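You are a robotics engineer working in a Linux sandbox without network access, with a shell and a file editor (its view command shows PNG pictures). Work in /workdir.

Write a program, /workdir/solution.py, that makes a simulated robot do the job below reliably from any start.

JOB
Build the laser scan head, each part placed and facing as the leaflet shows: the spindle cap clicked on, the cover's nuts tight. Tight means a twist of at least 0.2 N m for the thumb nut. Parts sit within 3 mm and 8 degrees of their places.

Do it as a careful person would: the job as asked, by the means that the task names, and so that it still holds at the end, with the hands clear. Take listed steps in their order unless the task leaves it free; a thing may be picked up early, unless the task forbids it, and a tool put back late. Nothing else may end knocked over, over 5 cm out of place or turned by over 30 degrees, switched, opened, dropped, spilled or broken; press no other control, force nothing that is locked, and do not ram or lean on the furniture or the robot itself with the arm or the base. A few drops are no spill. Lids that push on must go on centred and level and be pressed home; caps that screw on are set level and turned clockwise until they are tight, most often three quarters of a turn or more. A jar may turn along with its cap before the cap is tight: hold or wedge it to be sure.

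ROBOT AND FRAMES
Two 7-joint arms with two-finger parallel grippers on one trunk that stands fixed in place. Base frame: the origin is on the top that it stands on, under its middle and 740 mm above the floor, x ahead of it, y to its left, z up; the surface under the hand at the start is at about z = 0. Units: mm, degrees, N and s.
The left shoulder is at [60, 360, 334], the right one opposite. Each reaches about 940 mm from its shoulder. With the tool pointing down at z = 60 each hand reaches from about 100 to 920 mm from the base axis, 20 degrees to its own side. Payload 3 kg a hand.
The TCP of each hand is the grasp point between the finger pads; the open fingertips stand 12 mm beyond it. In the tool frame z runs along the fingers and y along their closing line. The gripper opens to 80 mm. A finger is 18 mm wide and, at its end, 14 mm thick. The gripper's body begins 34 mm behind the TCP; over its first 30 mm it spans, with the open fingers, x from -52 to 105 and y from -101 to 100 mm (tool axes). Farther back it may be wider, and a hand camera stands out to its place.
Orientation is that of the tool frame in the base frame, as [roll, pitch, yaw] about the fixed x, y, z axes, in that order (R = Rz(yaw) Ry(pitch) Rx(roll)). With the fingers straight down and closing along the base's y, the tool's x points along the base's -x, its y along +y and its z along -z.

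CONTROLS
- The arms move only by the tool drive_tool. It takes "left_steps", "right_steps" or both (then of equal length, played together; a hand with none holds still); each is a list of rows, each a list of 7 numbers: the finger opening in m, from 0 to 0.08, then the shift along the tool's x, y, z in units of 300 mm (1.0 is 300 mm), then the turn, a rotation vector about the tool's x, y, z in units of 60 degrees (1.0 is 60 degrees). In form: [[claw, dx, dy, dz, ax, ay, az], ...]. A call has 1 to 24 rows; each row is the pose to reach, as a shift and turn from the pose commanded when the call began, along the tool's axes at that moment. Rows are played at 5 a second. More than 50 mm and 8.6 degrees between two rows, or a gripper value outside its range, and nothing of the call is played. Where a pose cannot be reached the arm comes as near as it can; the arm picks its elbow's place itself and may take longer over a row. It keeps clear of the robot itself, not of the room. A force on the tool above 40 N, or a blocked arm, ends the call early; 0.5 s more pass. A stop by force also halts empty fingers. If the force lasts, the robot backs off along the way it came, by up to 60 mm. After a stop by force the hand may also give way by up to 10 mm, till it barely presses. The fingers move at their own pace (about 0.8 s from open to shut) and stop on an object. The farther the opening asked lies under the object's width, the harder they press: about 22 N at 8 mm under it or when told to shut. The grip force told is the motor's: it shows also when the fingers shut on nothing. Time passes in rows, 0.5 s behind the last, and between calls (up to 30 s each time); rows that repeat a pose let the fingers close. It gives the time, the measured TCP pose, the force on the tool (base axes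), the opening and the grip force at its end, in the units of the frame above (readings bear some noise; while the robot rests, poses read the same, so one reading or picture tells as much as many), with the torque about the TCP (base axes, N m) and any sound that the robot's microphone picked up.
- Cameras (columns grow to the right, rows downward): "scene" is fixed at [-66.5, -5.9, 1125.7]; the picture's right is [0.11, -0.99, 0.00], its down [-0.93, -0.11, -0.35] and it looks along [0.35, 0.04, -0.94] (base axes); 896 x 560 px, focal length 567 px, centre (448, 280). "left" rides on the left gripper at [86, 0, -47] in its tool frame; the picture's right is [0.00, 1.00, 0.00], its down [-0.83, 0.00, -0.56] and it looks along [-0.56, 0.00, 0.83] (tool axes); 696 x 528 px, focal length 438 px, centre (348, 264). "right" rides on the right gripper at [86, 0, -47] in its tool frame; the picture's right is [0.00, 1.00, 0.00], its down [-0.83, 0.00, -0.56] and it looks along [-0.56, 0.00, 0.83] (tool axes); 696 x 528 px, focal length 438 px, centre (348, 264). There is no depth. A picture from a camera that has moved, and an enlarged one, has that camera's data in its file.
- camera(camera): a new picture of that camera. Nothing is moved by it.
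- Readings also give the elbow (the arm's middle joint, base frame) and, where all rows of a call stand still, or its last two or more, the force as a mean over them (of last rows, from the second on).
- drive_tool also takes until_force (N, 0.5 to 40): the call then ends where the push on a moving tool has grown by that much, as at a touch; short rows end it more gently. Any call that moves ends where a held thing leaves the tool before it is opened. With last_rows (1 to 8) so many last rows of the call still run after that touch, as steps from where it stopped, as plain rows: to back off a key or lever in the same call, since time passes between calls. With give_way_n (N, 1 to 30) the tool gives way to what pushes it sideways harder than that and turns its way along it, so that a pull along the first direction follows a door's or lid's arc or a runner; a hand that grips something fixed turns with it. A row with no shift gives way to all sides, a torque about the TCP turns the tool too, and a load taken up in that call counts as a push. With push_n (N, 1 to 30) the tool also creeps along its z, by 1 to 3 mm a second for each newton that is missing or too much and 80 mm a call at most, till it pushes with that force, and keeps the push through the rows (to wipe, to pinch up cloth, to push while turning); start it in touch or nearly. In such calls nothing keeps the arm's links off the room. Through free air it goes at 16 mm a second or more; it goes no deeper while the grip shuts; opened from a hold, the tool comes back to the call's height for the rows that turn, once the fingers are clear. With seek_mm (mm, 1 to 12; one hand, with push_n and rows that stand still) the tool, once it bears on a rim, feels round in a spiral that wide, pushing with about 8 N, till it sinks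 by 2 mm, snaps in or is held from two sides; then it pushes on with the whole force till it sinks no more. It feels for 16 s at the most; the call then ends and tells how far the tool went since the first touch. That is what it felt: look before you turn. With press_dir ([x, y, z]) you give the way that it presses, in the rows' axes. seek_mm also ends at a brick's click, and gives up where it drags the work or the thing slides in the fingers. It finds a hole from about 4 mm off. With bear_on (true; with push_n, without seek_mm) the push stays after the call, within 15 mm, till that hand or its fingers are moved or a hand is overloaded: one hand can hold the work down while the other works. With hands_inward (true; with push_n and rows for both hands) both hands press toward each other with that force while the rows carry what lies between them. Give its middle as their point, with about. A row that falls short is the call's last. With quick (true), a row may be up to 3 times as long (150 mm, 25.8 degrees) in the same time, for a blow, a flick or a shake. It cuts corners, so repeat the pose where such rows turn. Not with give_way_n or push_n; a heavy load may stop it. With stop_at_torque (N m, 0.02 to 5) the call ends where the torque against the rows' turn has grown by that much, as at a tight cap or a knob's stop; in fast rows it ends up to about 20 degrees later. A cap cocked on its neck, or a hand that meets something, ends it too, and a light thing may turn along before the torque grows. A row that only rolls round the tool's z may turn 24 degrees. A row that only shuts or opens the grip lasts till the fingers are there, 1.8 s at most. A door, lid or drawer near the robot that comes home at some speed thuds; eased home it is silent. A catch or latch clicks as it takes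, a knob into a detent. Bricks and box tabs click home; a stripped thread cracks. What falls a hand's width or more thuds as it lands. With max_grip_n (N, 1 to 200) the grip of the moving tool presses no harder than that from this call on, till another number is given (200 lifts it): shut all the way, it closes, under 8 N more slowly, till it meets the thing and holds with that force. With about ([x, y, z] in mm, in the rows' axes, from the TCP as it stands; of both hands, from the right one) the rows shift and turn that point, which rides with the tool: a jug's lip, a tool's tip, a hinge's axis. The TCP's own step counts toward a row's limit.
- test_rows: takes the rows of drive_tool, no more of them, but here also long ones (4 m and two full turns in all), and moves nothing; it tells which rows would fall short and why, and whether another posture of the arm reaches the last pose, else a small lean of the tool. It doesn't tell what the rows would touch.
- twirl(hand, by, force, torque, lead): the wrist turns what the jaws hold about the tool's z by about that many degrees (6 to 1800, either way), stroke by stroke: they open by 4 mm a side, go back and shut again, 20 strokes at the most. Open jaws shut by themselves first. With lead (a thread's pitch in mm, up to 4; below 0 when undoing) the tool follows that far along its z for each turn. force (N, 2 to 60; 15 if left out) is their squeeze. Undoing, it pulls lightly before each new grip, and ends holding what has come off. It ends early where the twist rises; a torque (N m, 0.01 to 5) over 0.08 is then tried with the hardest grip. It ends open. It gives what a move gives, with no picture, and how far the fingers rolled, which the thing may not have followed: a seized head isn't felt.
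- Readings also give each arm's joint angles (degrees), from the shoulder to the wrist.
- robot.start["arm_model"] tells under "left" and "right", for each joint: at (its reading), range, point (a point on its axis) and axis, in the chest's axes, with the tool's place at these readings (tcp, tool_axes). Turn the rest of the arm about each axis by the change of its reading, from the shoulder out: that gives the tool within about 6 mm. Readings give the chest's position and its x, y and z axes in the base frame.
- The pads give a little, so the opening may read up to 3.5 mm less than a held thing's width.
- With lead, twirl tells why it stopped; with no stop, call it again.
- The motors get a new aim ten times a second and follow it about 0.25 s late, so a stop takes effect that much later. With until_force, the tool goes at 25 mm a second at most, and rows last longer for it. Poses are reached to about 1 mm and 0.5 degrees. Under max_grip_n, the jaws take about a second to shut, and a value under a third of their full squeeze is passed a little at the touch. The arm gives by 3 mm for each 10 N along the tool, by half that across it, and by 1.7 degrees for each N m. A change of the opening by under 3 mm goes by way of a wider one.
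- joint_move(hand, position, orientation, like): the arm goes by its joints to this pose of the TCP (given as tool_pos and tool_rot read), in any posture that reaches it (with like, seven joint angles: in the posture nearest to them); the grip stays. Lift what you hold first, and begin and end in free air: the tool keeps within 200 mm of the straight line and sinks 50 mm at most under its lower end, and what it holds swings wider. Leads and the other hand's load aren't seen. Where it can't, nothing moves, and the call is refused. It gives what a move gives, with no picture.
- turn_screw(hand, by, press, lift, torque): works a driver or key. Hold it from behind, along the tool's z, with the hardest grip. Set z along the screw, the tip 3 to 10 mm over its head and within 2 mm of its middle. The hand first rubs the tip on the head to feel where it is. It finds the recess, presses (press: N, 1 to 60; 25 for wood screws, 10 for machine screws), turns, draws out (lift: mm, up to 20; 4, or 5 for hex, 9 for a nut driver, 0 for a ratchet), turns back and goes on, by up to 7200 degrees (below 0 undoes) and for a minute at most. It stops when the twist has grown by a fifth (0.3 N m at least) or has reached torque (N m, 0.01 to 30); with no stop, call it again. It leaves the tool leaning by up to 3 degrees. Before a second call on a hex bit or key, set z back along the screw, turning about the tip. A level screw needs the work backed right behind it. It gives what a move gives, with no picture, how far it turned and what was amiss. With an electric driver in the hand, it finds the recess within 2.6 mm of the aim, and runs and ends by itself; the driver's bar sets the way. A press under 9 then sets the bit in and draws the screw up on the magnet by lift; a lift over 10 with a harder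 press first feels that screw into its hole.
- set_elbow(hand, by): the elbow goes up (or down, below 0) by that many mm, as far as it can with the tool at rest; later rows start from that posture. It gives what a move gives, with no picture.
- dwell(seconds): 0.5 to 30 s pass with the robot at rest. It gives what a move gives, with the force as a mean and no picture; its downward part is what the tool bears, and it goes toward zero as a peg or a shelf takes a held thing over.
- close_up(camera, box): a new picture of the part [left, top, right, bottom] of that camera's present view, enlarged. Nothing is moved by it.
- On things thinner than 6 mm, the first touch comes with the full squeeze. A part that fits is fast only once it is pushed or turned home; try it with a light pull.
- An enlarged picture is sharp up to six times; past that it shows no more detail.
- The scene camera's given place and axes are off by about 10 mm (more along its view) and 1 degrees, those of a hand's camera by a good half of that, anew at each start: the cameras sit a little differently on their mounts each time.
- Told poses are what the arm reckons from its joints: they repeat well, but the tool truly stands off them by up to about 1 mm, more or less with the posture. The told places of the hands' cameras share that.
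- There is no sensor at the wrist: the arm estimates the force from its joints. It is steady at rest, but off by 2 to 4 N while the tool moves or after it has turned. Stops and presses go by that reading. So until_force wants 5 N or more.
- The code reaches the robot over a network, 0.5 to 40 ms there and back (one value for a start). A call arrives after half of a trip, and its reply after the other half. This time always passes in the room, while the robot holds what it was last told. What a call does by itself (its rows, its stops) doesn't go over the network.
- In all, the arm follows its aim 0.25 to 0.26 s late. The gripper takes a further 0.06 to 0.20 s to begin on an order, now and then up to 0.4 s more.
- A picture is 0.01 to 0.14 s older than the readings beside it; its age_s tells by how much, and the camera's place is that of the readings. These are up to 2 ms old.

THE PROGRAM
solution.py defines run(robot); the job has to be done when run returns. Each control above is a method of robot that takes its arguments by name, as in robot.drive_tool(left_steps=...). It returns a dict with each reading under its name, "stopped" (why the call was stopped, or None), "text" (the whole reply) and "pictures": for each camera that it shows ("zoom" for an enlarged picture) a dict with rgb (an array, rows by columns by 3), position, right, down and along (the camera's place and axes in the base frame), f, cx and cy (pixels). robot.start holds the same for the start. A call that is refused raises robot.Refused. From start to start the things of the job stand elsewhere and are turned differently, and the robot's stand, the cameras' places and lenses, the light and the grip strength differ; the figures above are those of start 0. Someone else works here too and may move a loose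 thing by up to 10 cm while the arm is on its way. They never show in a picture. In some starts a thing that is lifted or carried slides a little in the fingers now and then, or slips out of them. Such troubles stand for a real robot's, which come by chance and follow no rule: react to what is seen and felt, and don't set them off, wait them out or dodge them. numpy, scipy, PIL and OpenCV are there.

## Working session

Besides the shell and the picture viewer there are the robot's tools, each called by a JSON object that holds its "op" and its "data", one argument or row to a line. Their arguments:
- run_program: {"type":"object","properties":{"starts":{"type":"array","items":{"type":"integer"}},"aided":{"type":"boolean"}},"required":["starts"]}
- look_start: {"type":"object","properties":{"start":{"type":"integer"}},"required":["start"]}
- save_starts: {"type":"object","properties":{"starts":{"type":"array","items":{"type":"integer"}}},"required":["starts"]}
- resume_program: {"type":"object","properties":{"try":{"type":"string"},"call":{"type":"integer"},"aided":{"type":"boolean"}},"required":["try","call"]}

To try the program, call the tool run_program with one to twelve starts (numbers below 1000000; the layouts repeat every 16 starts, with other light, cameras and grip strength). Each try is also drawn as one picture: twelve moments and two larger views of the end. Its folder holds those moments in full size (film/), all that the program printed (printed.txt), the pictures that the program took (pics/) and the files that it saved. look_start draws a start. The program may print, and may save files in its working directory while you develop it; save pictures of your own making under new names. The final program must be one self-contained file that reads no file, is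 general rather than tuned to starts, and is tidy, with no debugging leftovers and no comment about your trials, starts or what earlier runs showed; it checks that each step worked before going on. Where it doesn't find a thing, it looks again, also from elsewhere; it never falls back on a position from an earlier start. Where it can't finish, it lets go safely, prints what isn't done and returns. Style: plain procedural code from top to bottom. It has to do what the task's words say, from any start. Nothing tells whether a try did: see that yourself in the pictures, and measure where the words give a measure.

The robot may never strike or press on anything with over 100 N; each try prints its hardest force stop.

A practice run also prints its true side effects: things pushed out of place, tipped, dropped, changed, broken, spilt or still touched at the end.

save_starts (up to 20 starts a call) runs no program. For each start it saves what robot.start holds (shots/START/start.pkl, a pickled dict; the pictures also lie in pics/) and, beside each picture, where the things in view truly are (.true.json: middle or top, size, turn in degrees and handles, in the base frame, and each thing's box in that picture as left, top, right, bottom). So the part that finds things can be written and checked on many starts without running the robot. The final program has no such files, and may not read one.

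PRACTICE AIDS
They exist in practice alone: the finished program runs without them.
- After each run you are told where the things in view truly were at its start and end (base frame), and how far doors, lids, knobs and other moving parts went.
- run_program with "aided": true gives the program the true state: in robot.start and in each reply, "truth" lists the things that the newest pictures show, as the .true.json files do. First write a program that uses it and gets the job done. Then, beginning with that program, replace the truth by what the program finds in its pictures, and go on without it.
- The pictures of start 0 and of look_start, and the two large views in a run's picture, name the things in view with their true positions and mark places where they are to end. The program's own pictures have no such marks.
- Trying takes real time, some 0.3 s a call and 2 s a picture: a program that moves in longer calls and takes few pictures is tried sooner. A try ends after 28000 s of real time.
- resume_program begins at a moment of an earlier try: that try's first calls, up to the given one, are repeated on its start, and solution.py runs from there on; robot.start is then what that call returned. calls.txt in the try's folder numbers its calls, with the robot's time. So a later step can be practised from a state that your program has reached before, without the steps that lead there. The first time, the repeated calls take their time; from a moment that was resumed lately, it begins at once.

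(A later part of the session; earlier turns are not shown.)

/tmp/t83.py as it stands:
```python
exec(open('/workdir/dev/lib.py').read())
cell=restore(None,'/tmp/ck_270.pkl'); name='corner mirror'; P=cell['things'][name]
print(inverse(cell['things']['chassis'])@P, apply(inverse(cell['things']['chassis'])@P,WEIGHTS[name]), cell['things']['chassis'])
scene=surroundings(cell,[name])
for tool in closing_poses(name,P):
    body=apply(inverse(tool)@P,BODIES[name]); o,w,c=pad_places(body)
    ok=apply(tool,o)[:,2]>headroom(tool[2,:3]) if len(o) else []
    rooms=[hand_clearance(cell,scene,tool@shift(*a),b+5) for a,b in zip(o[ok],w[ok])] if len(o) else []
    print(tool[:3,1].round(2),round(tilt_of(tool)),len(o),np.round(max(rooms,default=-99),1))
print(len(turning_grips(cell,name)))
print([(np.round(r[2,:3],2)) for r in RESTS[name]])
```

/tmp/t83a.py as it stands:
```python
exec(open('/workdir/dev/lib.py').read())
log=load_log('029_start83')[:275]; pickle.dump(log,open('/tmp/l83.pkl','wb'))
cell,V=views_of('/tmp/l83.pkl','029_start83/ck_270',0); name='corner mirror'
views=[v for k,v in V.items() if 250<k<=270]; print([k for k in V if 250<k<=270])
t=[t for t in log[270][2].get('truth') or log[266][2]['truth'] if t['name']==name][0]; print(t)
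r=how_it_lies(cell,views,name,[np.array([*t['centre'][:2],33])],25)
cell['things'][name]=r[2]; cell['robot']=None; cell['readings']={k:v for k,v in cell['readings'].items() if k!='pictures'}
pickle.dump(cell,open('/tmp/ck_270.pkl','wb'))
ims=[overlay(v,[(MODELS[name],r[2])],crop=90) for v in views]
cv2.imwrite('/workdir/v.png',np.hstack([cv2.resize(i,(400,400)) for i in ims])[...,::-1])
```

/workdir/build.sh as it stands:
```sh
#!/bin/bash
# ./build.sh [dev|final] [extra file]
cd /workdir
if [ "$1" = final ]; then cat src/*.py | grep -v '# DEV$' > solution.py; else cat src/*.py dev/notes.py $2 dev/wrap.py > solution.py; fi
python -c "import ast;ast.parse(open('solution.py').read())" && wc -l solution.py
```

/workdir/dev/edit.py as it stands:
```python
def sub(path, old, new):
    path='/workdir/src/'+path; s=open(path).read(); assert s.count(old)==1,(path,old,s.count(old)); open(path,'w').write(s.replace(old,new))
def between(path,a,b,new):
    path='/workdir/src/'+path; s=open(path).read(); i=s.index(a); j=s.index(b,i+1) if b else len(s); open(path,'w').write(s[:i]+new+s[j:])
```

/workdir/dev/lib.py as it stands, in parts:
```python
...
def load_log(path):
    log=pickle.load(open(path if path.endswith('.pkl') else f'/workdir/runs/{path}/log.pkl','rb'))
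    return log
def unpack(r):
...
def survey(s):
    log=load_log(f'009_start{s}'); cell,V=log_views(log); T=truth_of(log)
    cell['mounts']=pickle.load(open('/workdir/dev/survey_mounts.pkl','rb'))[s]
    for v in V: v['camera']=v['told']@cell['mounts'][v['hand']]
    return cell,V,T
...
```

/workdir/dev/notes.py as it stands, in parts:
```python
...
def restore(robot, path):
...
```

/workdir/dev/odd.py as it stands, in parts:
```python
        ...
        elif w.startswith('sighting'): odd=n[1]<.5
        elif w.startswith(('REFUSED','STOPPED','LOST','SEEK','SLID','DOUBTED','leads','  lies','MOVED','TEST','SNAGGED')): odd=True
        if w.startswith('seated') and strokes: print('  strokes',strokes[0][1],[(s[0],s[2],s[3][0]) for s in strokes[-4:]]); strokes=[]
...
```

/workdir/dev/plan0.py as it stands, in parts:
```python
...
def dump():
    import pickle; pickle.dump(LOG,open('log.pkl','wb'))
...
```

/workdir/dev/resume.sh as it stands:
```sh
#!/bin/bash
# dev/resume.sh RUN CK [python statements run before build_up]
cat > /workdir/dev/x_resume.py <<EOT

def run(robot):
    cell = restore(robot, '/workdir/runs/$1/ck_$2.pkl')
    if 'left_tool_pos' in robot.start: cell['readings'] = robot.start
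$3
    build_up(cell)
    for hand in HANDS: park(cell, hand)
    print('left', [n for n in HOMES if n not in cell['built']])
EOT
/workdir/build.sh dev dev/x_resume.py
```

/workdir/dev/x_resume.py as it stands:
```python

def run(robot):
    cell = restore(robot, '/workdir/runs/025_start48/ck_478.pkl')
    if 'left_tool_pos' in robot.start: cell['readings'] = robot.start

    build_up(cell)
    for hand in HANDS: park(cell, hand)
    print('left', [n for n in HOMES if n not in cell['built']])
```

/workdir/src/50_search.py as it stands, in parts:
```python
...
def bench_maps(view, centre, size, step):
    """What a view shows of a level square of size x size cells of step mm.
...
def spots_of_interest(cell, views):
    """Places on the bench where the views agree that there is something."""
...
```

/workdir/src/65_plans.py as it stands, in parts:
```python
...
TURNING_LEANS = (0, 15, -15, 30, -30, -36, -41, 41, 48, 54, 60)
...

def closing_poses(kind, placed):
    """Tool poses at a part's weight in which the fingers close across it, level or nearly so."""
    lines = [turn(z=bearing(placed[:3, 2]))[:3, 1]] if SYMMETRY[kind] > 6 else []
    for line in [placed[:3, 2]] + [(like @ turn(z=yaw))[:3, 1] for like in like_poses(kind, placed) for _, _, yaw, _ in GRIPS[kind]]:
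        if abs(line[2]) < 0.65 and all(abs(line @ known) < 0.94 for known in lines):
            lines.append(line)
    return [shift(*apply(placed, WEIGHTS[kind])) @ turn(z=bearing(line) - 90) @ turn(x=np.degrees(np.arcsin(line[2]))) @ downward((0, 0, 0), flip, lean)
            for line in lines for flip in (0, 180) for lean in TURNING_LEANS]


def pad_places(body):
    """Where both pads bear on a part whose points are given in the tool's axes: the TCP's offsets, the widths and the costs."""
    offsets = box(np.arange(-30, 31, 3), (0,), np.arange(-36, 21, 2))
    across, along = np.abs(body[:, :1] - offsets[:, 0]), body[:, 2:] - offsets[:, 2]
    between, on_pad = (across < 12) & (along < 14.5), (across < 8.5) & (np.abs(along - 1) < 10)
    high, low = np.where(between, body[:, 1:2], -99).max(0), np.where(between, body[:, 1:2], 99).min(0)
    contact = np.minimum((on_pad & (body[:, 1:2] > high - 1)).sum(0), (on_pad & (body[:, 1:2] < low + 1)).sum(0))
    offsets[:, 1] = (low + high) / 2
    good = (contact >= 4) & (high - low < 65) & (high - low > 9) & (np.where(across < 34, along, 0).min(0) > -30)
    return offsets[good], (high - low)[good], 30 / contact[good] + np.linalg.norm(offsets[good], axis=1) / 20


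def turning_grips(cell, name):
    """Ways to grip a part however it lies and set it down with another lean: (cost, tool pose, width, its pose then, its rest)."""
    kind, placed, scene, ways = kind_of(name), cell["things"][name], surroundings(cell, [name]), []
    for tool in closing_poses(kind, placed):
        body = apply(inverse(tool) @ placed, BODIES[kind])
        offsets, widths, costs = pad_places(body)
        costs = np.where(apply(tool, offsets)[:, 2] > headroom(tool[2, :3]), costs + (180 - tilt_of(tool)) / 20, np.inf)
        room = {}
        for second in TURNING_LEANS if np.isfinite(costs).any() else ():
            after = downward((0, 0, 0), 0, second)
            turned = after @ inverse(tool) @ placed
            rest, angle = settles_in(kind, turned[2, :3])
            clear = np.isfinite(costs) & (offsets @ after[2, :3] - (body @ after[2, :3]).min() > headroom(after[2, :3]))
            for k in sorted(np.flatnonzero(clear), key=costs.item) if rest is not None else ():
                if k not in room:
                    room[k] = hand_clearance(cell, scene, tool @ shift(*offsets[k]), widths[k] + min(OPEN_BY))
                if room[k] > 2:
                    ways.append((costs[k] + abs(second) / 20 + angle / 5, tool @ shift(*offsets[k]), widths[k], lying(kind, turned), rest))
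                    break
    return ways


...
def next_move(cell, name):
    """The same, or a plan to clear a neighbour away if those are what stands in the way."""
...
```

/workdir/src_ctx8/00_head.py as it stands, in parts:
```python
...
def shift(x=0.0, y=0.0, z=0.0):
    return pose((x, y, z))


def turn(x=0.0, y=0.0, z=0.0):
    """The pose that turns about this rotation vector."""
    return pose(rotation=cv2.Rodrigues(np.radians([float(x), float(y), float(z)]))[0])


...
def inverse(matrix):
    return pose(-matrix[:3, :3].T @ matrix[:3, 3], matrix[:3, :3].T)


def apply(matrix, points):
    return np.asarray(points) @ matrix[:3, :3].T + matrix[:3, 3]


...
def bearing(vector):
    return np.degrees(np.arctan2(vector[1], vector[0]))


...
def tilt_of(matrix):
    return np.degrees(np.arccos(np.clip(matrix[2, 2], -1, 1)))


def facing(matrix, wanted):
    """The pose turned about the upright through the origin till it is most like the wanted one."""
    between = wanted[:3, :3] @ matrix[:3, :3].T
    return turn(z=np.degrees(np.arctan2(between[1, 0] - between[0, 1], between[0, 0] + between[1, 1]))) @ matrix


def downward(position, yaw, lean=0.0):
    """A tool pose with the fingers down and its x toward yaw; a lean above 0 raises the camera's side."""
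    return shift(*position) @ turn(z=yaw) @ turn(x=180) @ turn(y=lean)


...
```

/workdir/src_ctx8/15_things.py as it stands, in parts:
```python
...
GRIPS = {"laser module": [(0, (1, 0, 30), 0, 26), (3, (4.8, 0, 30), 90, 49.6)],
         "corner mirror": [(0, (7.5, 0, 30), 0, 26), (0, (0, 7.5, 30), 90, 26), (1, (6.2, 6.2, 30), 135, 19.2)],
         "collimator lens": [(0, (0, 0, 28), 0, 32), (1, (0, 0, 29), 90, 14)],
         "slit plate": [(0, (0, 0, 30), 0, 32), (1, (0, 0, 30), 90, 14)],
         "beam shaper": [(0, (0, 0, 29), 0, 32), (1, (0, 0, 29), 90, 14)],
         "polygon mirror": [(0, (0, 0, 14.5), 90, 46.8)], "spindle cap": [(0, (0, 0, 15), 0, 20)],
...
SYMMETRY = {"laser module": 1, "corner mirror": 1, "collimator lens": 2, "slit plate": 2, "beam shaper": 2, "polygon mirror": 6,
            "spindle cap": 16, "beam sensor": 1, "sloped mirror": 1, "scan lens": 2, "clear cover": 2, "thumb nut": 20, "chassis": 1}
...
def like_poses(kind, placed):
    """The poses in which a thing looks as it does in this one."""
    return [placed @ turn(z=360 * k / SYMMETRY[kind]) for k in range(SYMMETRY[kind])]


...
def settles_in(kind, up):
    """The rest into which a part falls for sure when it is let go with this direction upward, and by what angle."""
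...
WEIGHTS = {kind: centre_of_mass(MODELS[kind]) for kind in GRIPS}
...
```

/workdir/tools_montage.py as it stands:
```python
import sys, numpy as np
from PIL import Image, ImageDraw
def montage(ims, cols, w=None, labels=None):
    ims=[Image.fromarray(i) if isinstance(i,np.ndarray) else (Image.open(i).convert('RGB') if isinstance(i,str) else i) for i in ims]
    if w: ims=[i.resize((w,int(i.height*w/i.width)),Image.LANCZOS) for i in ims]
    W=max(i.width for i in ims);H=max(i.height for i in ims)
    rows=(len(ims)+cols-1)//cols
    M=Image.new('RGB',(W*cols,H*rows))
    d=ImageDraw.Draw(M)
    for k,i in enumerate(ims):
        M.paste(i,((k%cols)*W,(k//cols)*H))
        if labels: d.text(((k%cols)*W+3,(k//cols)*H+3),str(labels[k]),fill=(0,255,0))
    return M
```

View /workdir/v.png

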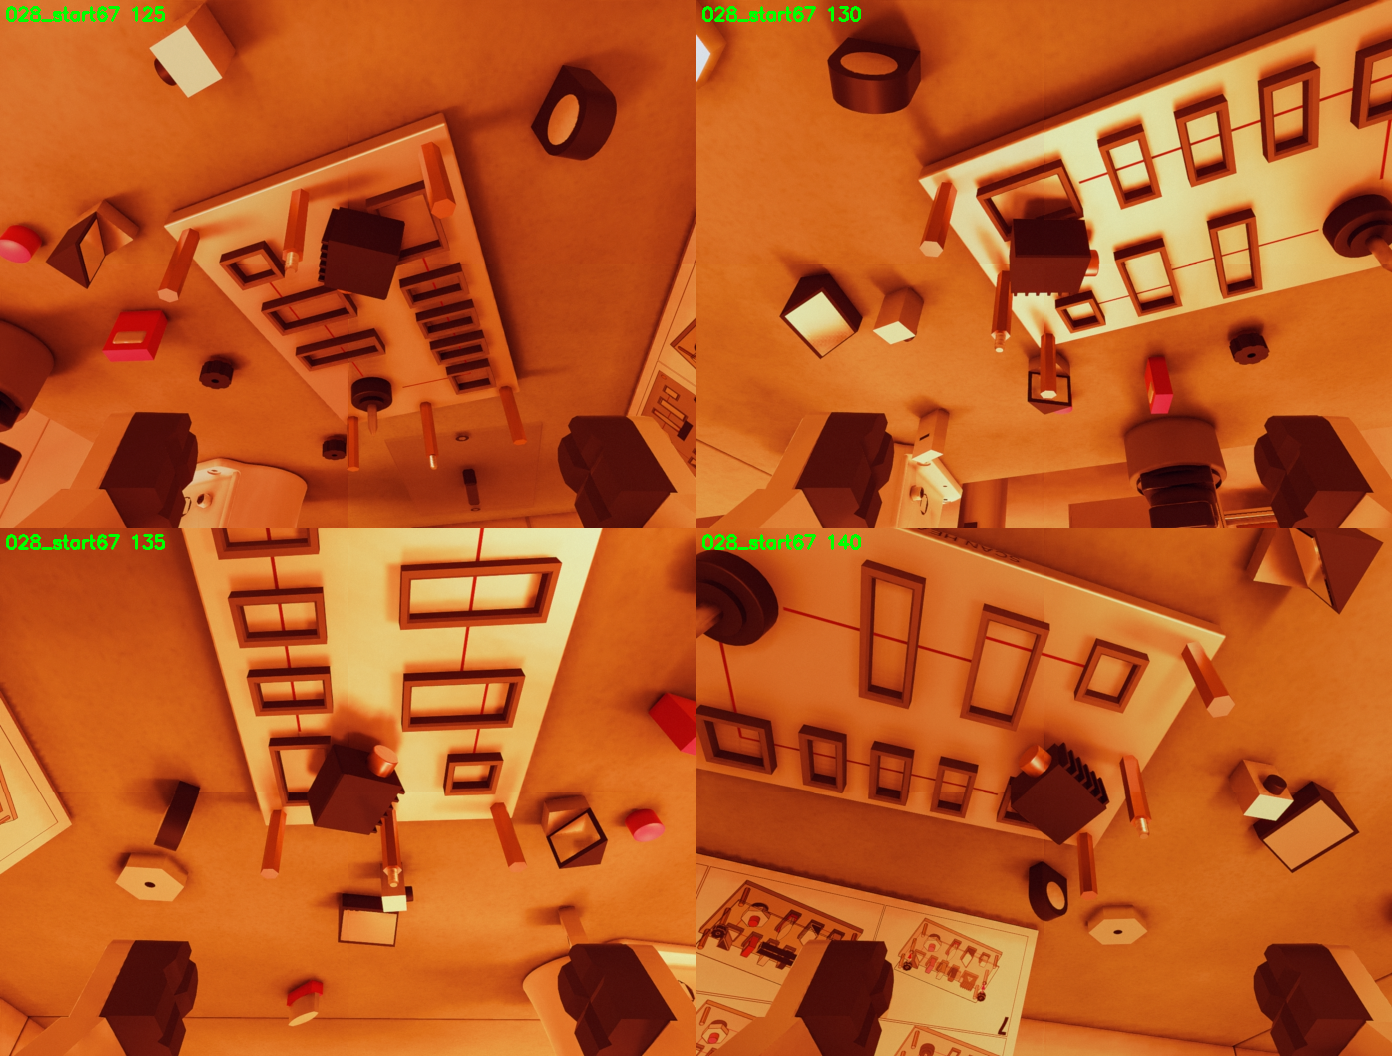

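```bash
cd /workdir && sed -i 's/\[:275\]/[:271]/' /tmp/t83a.py && python /tmp/t83a.py && python /tmp/t83.py
```

```text
[252, 257, 262, 267]
{'name': 'corner mirror', 'centre': [287.0, -6.0, 25.0], 'size': [26.0, 26.0, 40.0], 'yaw': 158.0, 'tilt': 123, 'foot_top_z': [-1.0, 51.0]}
[269]   lies False corner mirror 1341 0.76 [ 0.59  0.59 -0.55] at [288.83 -22.95  36.21] yaw 157.4 tilt 123.6
[269]   lies False corner mirror 1341 0.76 [ 0.59  0.59 -0.55] at [288.83 -22.95  36.21] yaw 157.4 tilt 123.6
[[ -0.35  -0.43  -0.83 -41.5 ]
 [ -0.73   0.69  -0.04 -29.81]
 [  0.59   0.59  -0.55  36.21]
 [  0.     0.     0.     1.  ]] [-57.86 -30.64  29.37] [[  0.06   1.     0.   321.07]
 [ -1.     0.06   0.   -62.59]
 [  0.     0.     1.     0.  ]
 [  0.     0.     0.     1.  ]]
[ 0.09 -0.83  0.55] 146 251 -4.5
[ 0.09 -0.83  0.55] 144 238 -2.7
[ 0.09 -0.83  0.55] 144 238 -4.4
[ 0.09 -0.83  0.55] 136 238 -20.3
[ 0.09 -0.83  0.55] 136 239 -25.9
[ 0.09 -0.83  0.55] 132 232 -99
[ 0.09 -0.83  0.55] 129 236 -99
[ 0.09 -0.83  0.55] 129 234 -99
[ 0.09 -0.83  0.55] 124 239 -99
[ 0.09 -0.83  0.55] 119 220 -99
[ 0.09 -0.83  0.55] 115 215 -99
[-0.09  0.83 -0.55] 146 251 -4.5
[-0.09  0.83 -0.55] 144 238 -3.8
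[-0.09  0.83 -0.55] 144 238 -2.7
[-0.09  0.83 -0.55] 136 239 -25.9
[-0.09  0.83 -0.55] 136 238 -20.3
[-0.09  0.83 -0.55] 132 231 -99
[-0.09  0.83 -0.55] 129 234 -99
[-0.09  0.83 -0.55] 129 236 -99
[-0.09  0.83 -0.55] 124 232 -99
[-0.09  0.83 -0.55] 119 219 -99
[-0.09  0.83 -0.55] 115 213 -99
[-0.66 -0.47 -0.59] 144 280 -0.1
[-0.66 -0.47 -0.59] 141 285 1.0
[-0.66 -0.47 -0.59] 141 275 1.8
[-0.66 -0.47 -0.59] 134 266 1.2
[-0.66 -0.47 -0.59] 134 249 1.5
[-0.66 -0.47 -0.59] 131 246 -99
[-0.66 -0.47 -0.59] 128 247 -99
[-0.66 -0.47 -0.59] 128 274 -99
[-0.66 -0.47 -0.59] 123 270 -99
[-0.66 -0.47 -0.59] 118 246 -99
[-0.66 -0.47 -0.59] 114 239 -99
[0.66 0.47 0.59] 144 280 -0.1
[0.66 0.47 0.59] 141 275 1.8
[0.66 0.47 0.59] 141 285 1.0
[0.66 0.47 0.59] 134 249 1.5
[0.66 0.47 0.59] 134 266 1.2
[0.66 0.47 0.59] 131 269 -99
[0.66 0.47 0.59] 128 274 -99
[0.66 0.47 0.59] 128 247 -99
[0.66 0.47 0.59] 123 236 -99
[0.66 0.47 0.59] 118 232 -99
[0.66 0.47 0.59] 114 236 -99
[-0.75  0.31  0.59] 144 271 -3.5
[-0.75  0.31  0.59] 141 267 -0.4
[-0.75  0.31  0.59] 141 271 -5.6
[-0.75  0.31  0.59] 134 264 -6.7
[-0.75  0.31  0.59] 134 249 -5.8
[-0.75  0.31  0.59] 131 244 -99
[-0.75  0.31  0.59] 128 247 -99
[-0.75  0.31  0.59] 128 259 -99
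[-0.75  0.31  0.59] 123 260 -99
[-0.75  0.31  0.59] 118 236 -99
[-0.75  0.31  0.59] 114 228 -99
[ 0.75 -0.31 -0.59] 144 271 -3.5
[ 0.75 -0.31 -0.59] 141 271 -5.6
[ 0.75 -0.31 -0.59] 141 267 -0.4
[ 0.75 -0.31 -0.59] 134 249 -5.8
[ 0.75 -0.31 -0.59] 134 264 -6.7
[ 0.75 -0.31 -0.59] 131 265 -99
[ 0.75 -0.31 -0.59] 128 259 -99
[ 0.75 -0.31 -0.59] 128 247 -99
[ 0.75 -0.31 -0.59] 123 235 -99
[ 0.75 -0.31 -0.59] 118 232 -99
[ 0.75 -0.31 -0.59] 114 237 -99
0
[array([0., 0., 1.]), array([-1.,  0.,  0.]), array([ 0., -1.,  0.]), array([ 0.6 ,  0.6 , -0.54]), array([0., 1., 0.]), array([1., 0., 0.]), array([-0., -0., -1.])]
```

```bash
cd /workdir && python - <<'EOF'
exec(open('dev/edit.py').read())
between('65_plans.py','def closing_poses','def pad_places','''def closing_poses(kind, placed):
    """Tool poses at a part's weight in which the fingers close across it, level or nearly so: (cost, tool pose).

    They close on its faces where they can, else across its axis on its edges.
    """
    across = turn(z=bearing(placed[:3, 2]))[:3, 1]
    faces = [placed[:3, 2]] + [(like @ turn(z=yaw))[:3, 1] for like in like_poses(kind, placed) for _, _, yaw, _ in GRIPS[kind]]
    lines = []
    for cost, line in [(0, across)] * (SYMMETRY[kind] > 6) + [(0, line) for line in faces] + [(12, across)]:
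        if abs(line[2]) < 0.65 and all(abs(line @ known) < 0.94 for _, known in lines):
            lines.append((cost, line))
    return [(cost, shift(*apply(placed, WEIGHTS[kind])) @ turn(z=bearing(line) - 90) @ turn(x=np.degrees(np.arcsin(line[2]))) @ downward((0, 0, 0), flip, lean))
            for cost, line in lines for flip in (0, 180) for lean in TURNING_LEANS]


''')
sub('65_plans.py','    for tool in closing_poses(kind, placed):','    for cost, tool in closing_poses(kind, placed):')
sub('65_plans.py','costs + (180 - tilt_of(tool)) / 20, np.inf)','cost + costs + (180 - tilt_of(tool)) / 20, np.inf)')
EOF
cat > /tmp/t83.py <<'EOF'
exec(open('/workdir/dev/lib.py').read())
cell=restore(None,'/tmp/ck_270.pkl'); name='corner mirror'; P=cell['things'][name]
for k in range(4):
    t0=time.time(); p=next_move(cell,name)
    print(p and (p['deed'],p['hand'],round(p['cost'],1),p['width'],p['opening'],p['goal'][2,:3],(inverse(p['grip']))[1,:3],p['grip'][:3,3]),time.time()-t0)
    if not p or p['deed']=='seat': break
    rest=settles_in(name,p['goal'][2,:3])[0]; cell['things'][name]=shift(*p['goal'][:2,3])@facing(shift(*-rest[:2,3])@rest,p['goal'])
EOF
python /tmp/t83.py
```

```text
('turn', 'right', np.float64(29.3), np.float64(36.769486290278834), np.float64(47.769486290278834), array([ 0.59,  0.59, -0.55]), array([ 0.71, -0.71,  0.  ]), array([3.57, 3.58, 5.51])) 6.555876016616821
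('turn', 'left', np.float64(19.8), np.float64(38.99999999999999), np.float64(49.99999999999999), array([1.  , 0.07, 0.  ]), array([0., 0., 1.]), array([17.94, 17.94, 20.5 ])) 1.7052173614501953
('turn', 'left', np.float64(8.1), np.float64(26.0), np.float64(37.0), array([0.1 , 0.  , 0.99]), array([0., 1., 0.]), array([10.77,  0.  , 16.11])) 2.8649120330810547
('seat', 'left', np.float64(1.1), 26, 37, array([0., 0., 1.]), array([0., 1., 0.]), array([ 7.5,  0. , 30. ])) 0.28817081451416016
```

```bash
cd /workdir && cat > dev/wrap.py <<'EOF'

# ---- development wrapper (not part of the final program)
_plain_run = run
def run(robot):
    import pickle, traceback, time, resource
    log, out = [], open('log.pkl', 'wb')
    def keep(name, args, r):
        if not isinstance(r, str):
            r = dict(r)
            r['pictures'] = {k: dict(p, rgb=cv2.imencode('.png', p['rgb'], [cv2.IMWRITE_PNG_COMPRESSION, 1])[1]) for k, p in r.get('pictures', {}).items()}
        pickle.dump([(name, args, r)], out); out.flush()
        log.append((name, None, r if isinstance(r, str) else {'truth': r.get('truth')}))
    class Proxy:
        Refused = robot.Refused
        start = robot.start
        def __getattr__(self, name):
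            def control(**args):
                try:
                    r = getattr(robot, name)(**args)
                except robot.Refused as e:
                    keep(name, args, str(e)); raise
                keep(name, args, r)
                return r
            return control
    keep('start', {}, robot.start)
    globals()['LOG'] = log
    try:
        _plain_run(Proxy())
    except Exception:
        traceback.print_exc(file=__import__('sys').stdout)
    print('cpu', round(time.process_time()), 'calls', len(log), 'MB', resource.getrusage(resource.RUSAGE_SELF).ru_maxrss // 1024)
EOF
python - <<'EOF'
s=open('/workdir/dev/lib.py').read()
s=s.replace("""    log=pickle.load(open(path if path.endswith('.pkl') else f'/workdir/runs/{path}/log.pkl','rb'))
    return log""","""    f=open(path if path.endswith('.pkl') else f'/workdir/runs/{path}/log.pkl','rb'); log=[]
    while True:
        try: log+=pickle.load(f)
        except EOFError: return log""")
open('/workdir/dev/lib.py','w').write(s)
s=open('/workdir/dev/odd.py').read()
s=s.replace("'TEST','SNAGGED'","'TEST','SNAGGED','ASKEW'")
open('/workdir/dev/odd.py','w').write(s)
EOF
dev/resume.sh 029_start83 270 ""
```

```text
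2076 solution.py
```

{"op": "resume_program", "data": {
  "try": "029_start83",
  "call": 270,
  "aided": true
}}

```text
start 83: the program ran to its end; ended at 1243 s after 612 calls; force stops 0; side effects: none; picture: runs/030_start83/film.png
truly, at the start (base frame, mm): scan head chassis middle [321.0, -63.0, 36.0], turned -87.0 degrees; laser module middle [445.0, 326.0, 21.0], turned -20.0 degrees; collimator lens middle [454.0, 68.0, 21.0], turned 150.0 degrees; slit plate middle [132.0, 221.0, 21.0], turned 25.0 degrees; beam shaper middle [150.0, -8.0, 18.0], turned -106.0 degrees; corner mirror middle [188.0, 77.0, 20.0], turned 103.0 degrees; scan lens middle [389.0, 399.0, 18.0], turned 144.0 degrees; sloped mirror middle [321.0, 200.0, 18.0], turned -99.0 degrees; beam sensor middle [300.0, 151.0, 16.0], turned -172.0 degrees; polygon mirror middle [499.0, 155.0, 7.0], turned 144.0 degrees; clear cover middle [338.0, -427.0, 12.0], turned -94.0 degrees; spindle cap middle [129.0, 85.0, 8.0], turned -35.0 degrees; thumb nut middle [171.0, -84.0, 9.0], turned 37.0 degrees; thumb nut middle [212.0, -264.0, 9.0], turned -82.0 degrees; leaflet middle [622.0, -124.0, 133.0], turned -93.0 degrees; board rest middle [334.0, 790.0, 8.0], turned -90.0 degrees
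truly, at the end (base frame, mm): scan head chassis middle [321.0, -63.0, 36.0], turned -86.0 degrees; laser module middle [365.0, 23.0, 35.0], turned -86.0 degrees; collimator lens middle [369.0, -27.0, 35.0], turned -86.0 degrees; slit plate middle [371.0, -65.0, 35.0], turned -86.0 degrees; beam shaper middle [374.0, -103.0, 32.0], turned -86.0 degrees; corner mirror middle [377.0, -150.0, 34.0], turned -86.0 degrees; scan lens middle [286.0, -77.0, 32.0], turned 94.0 degrees; sloped mirror middle [282.0, -23.0, 32.0], turned -86.0 degrees; beam sensor middle [265.0, 25.0, 30.0], turned -86.0 degrees; polygon mirror middle [290.0, -145.0, 39.0], turned 154.0 degrees; clear cover middle [321.0, -63.0, 74.0], turned -87.0 degrees; spindle cap middle [290.0, -145.0, 54.0], turned -78.0 degrees; thumb nut middle [313.0, 65.0, 75.0], turned -158.0 degrees; thumb nut middle [329.0, -190.0, 75.0], turned 79.0 degrees
left []
cpu 106 calls 613 MB 434
```

```bash
cd /workdir && ls runs | tail -3 && python dev/odd.py 030 | cut -c1-170; grep -E "stroke|roll room|click" runs/030_start83/notes.txt | sed -E 's/ +/ /g' | cut -c1-130; diff -q src src_ctx8
```

```text
029_start89
029_start91
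030_start83
== 030_start83
 [303] chassis anew [(0.7, [0.4, 0.2]), (0.7, [0.4, 0.2])]
 [303] leads corner mirror [(-101, [165.0, 233.0]), (-145, [396.0, 381.0]), (-174, [309.0, 185.0])]
 [323] lies False corner mirror 1292 0.76 [ 0.59 0.59 -0.55] off truth [ 1.74 -16.71 37.21] yaw -0.6 tilt 123.5/123
corner m [343] PLAN corner mirror ('corner mirror', 'right', 'turn', 29.3, 47.8, 57, [57.0, 1.0, 0.0, 154.0, 0.0, 25.0, -40.0])
corner m [350] find again corner mirror 935 0.74 off truth [ 0.84 -16.31 37.15] yaw -0.4 tilt 123.4/123
corner m [352] find again corner mirror 836 0.85 off truth [ 0.83 -16.01 36.89] yaw -0.6 tilt 123.4/123
corner m [359] hold 0.3 [0.12 0.79 0.24] [-0.04 -0.03 0.18] off truth [-12.42 -10.07 37.81] yaw 4.1 tilt 123.0/124
corner m [386] lies False corner mirror 1449 0.87 [ 0.59 0.59 -0.55] off truth [-12.65 -11.77 37. ] yaw 0.0 tilt 123.4/123
corner m [386] PLAN corner mirror ('corner mirror', 'left', 'turn', 27.0, 47.8, 87, [-13.0, 21.0, 11.0, 128.0, 18.0, 56.0, -153.0])
corner m [390] find again corner mirror 2209 0.92 off truth [-12.27 -11.71 37.19] yaw -0.2 tilt 123.4/123
corner m [392] find again corner mirror 2693 0.86 off truth [-12.61 -11.82 37.09] yaw -0.2 tilt 123.4/123
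corner m [398] ASKEW 25.5
corner m [423] lies False corner mirror 1597 0.87 [ 0. -0. 1.] off truth [-0.7 -0.29 0.17] yaw -0.4 tilt 0.0/0
polygon  [556] SLID 0.13 0.8
polygon  [556] hold 0.8 [-0.2 0. 6.19] [ 0.01 0.34 -0.02] off truth [-1.08 -0.3 0.28] yaw -0.3 tilt 0.2/0
spindle  [570] find again spindle cap 950 0.91 off truth [-1.97 0.1 -0.02] yaw -8.5 tilt 0.0/0
spindle  [572] find again spindle cap 855 0.91 off truth [-2.08 0.29 -0.04] yaw -8.5 tilt 0.0/0
sloped m [614] find again sloped mirror 2380 0.97 off truth [-1.74 0.58 0.42] yaw -0.3 tilt 0.0/0
scan len [641] LOST scan lens 0.0 stopped in row 4 (left hand): the held thing left the tool; the commanded pose is now the measured one None
scan len [676] chassis anew [(0.72, [1.2, 0.1]), (0.71, [1.2, 0.1])]
scan len [676] leads scan lens [(2022, [385.0, 393.0]), (2014, [384.0, 393.0]), (-30, [46.0, 35.0])]
scan len [698] lies False scan lens 2320 0.8 [-0. 0. 1.] off truth [-0.26 -0.46 -0.12] yaw 0.2 tilt 0.1/0
  strokes -70 [('2016', '54', 'S'), ('2036', '8', 'S'), ('2056', '9', 'S'), ('2076', '10', 'S')]
thumb nu [814] find again thumb nut 2 1038 0.74 off truth [-2.08 -0.21 1.25] yaw 1.7 tilt 0.0/0
  strokes -30 [('2043', '54', 'S'), ('2063', '15', 'S'), ('2083', '13', 'S'), ('2103', '8', 'S')]
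[765] roll room -70.0 70.0
[768] stroke 139 -70 139 None [ 0.51 0.53 -0.78] [1.5, 1.4, -0.1] 24.9 0 None
[770] stroke 280 -70 141 None [ 0.63 0.07 -0.69] [0.7, 6.5, 0.7] 25.8 0 None
[792] stroke 1689 -71 141 None [-0.42 0.01 -0.68] [4.0, 0.6, 1.4] 24.6 0 None
[794] stroke 1830 -70 141 None [ 0.06 -0.17 -0.48] [0.4, -1.1, 1.3] 24.6 0 None
[796] stroke 1961 -70 132 STOP [ 0.3 -0.06 -0.08] [0.2, -2.2, 1.4] 24.6 0 None
[798] stroke 2016 -71 54 STOP [ 0.45 0.28 -0.28] [0.3, 1.3, -0.1] 24.9 0 None
[801] stroke 2036 -70 8 STOP [0.14 0.3 0.62] [-1.6, 1.0, 2.0] 24.6 0 None
[803] stroke 2056 -70 9 STOP [0.04 0.13 0.42] [2.6, -1.4, -1.9] 24.6 0 None
[805] stroke 2076 -70 10 STOP [0.14 0.08 0.02] [0.7, 0.8, -2.3] 24.9 0 None
[831] roll room -30.0 110.0
[834] stroke 140 -30 140 None [-0.6 -0.06 -0.82] [6.2, 2.7, 0.6] 25.8 0 None
[836] stroke 281 -30 141 None [-0.79 -0.13 -0.22] [1.8, 3.9, 1.2] 24.6 0 None
[858] stroke 1688 -30 140 None [-1.3 -0.05 -0.92] [-1.2, 5.4, -1.4] 24.6 0 None
[860] stroke 1828 -30 141 None [-0.8 -0.01 -0.32] [-2.1, 5.8, 1.4] 24.6 0 None
[862] stroke 1968 -30 140 None [-0.81 0.29 -0.62] [-4.2, 3.0, 2.2] 24.9 0 None
[865] stroke 1988 -30 5 STOP [ 0.96 -0.59 -0.41] [-0.1, -1.0, 1.5] 24.6 0 None
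[868] stroke 2043 -30 54 STOP [-0.26 -0.18 0.18] [-0.9, 0.5, 1.3] 24.9 0 None
[870] stroke 2063 -30 15 STOP [ 0.14 -0.28 0.08] [0.2, 0.9, -0.5] 25.8 0 None
[872] stroke 2083 -30 13 STOP [ 0.28 -0.15 -0.02] [1.7, 0.8, 0.4] 25.5 0 None
[874] stroke 2103 -30 8 STOP [ 0.36 -0.12 -0.32] [-2.9, 1.9, 1.8] 24.6 0 None
Files src/50_search.py and src_ctx8/50_search.py differ
Files src/62_lost.py and src_ctx8/62_lost.py differ
Files src/65_plans.py and src_ctx8/65_plans.py differ
Files src/70_handling.py and src_ctx8/70_handling.py differ
Files src/90_run.py and src_ctx8/90_run.py differ
```

```bash
cd /workdir && cat > /tmp/spots.py <<'EOF'
exec(open('/workdir/dev/lib.py').read())
import resource
cell,V,T=survey(3); cell['walls'][0][3]=560
print(resource.getrusage(0).ru_maxrss//1024)
print(spots_of_interest(cell,V[:6])[:16,:2].T); print(resource.getrusage(0).ru_maxrss//1024)
EOF
python /tmp/spots.py; python - <<'EOF'
exec(open('dev/edit.py').read())
between('50_search.py','    maps = np.array([bench_maps(view, centre, size, step) for view in views])\n    spread','    rows, columns = np.nonzero','''    votes, sights = np.zeros((2, size, size))
    for view in views:
        across, along, *_, sight = bench_maps(view, centre, size, step)
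        edges, across, along, sight = ndimage.gaussian_filter([np.hypot(across, along), across, along, sight], 13 / step, axes=(1, 2))
        votes += np.sqrt(np.maximum(edges - np.hypot(across, along), 0) * sight)
        sights += sight
    busy = (votes / (sights + 0.1)) ** 2
''')
EOF
python /tmp/spots.py; ./build.sh dev
```

```text
303
[[ 392.  390.  382.  388.  672.  262.  378.  260.  660.  264.  566.  356.  298.  358.  310.  354.]
 [-104.  -68. -144.  -32. -242.   26.   52.  -78. -270.  -24. -146.  -66. -146. -102.  -22.  -32.]]
489
303
[[ 392.  390.  382.  388.  672.  262.  378.  260.  660.  264.  566.  356.  298.  358.  310.  354.]
 [-104.  -68. -144.  -32. -242.   26.   52.  -78. -270.  -24. -146.  -66. -146. -102.  -22.  -32.]]
358
2071 solution.py
```

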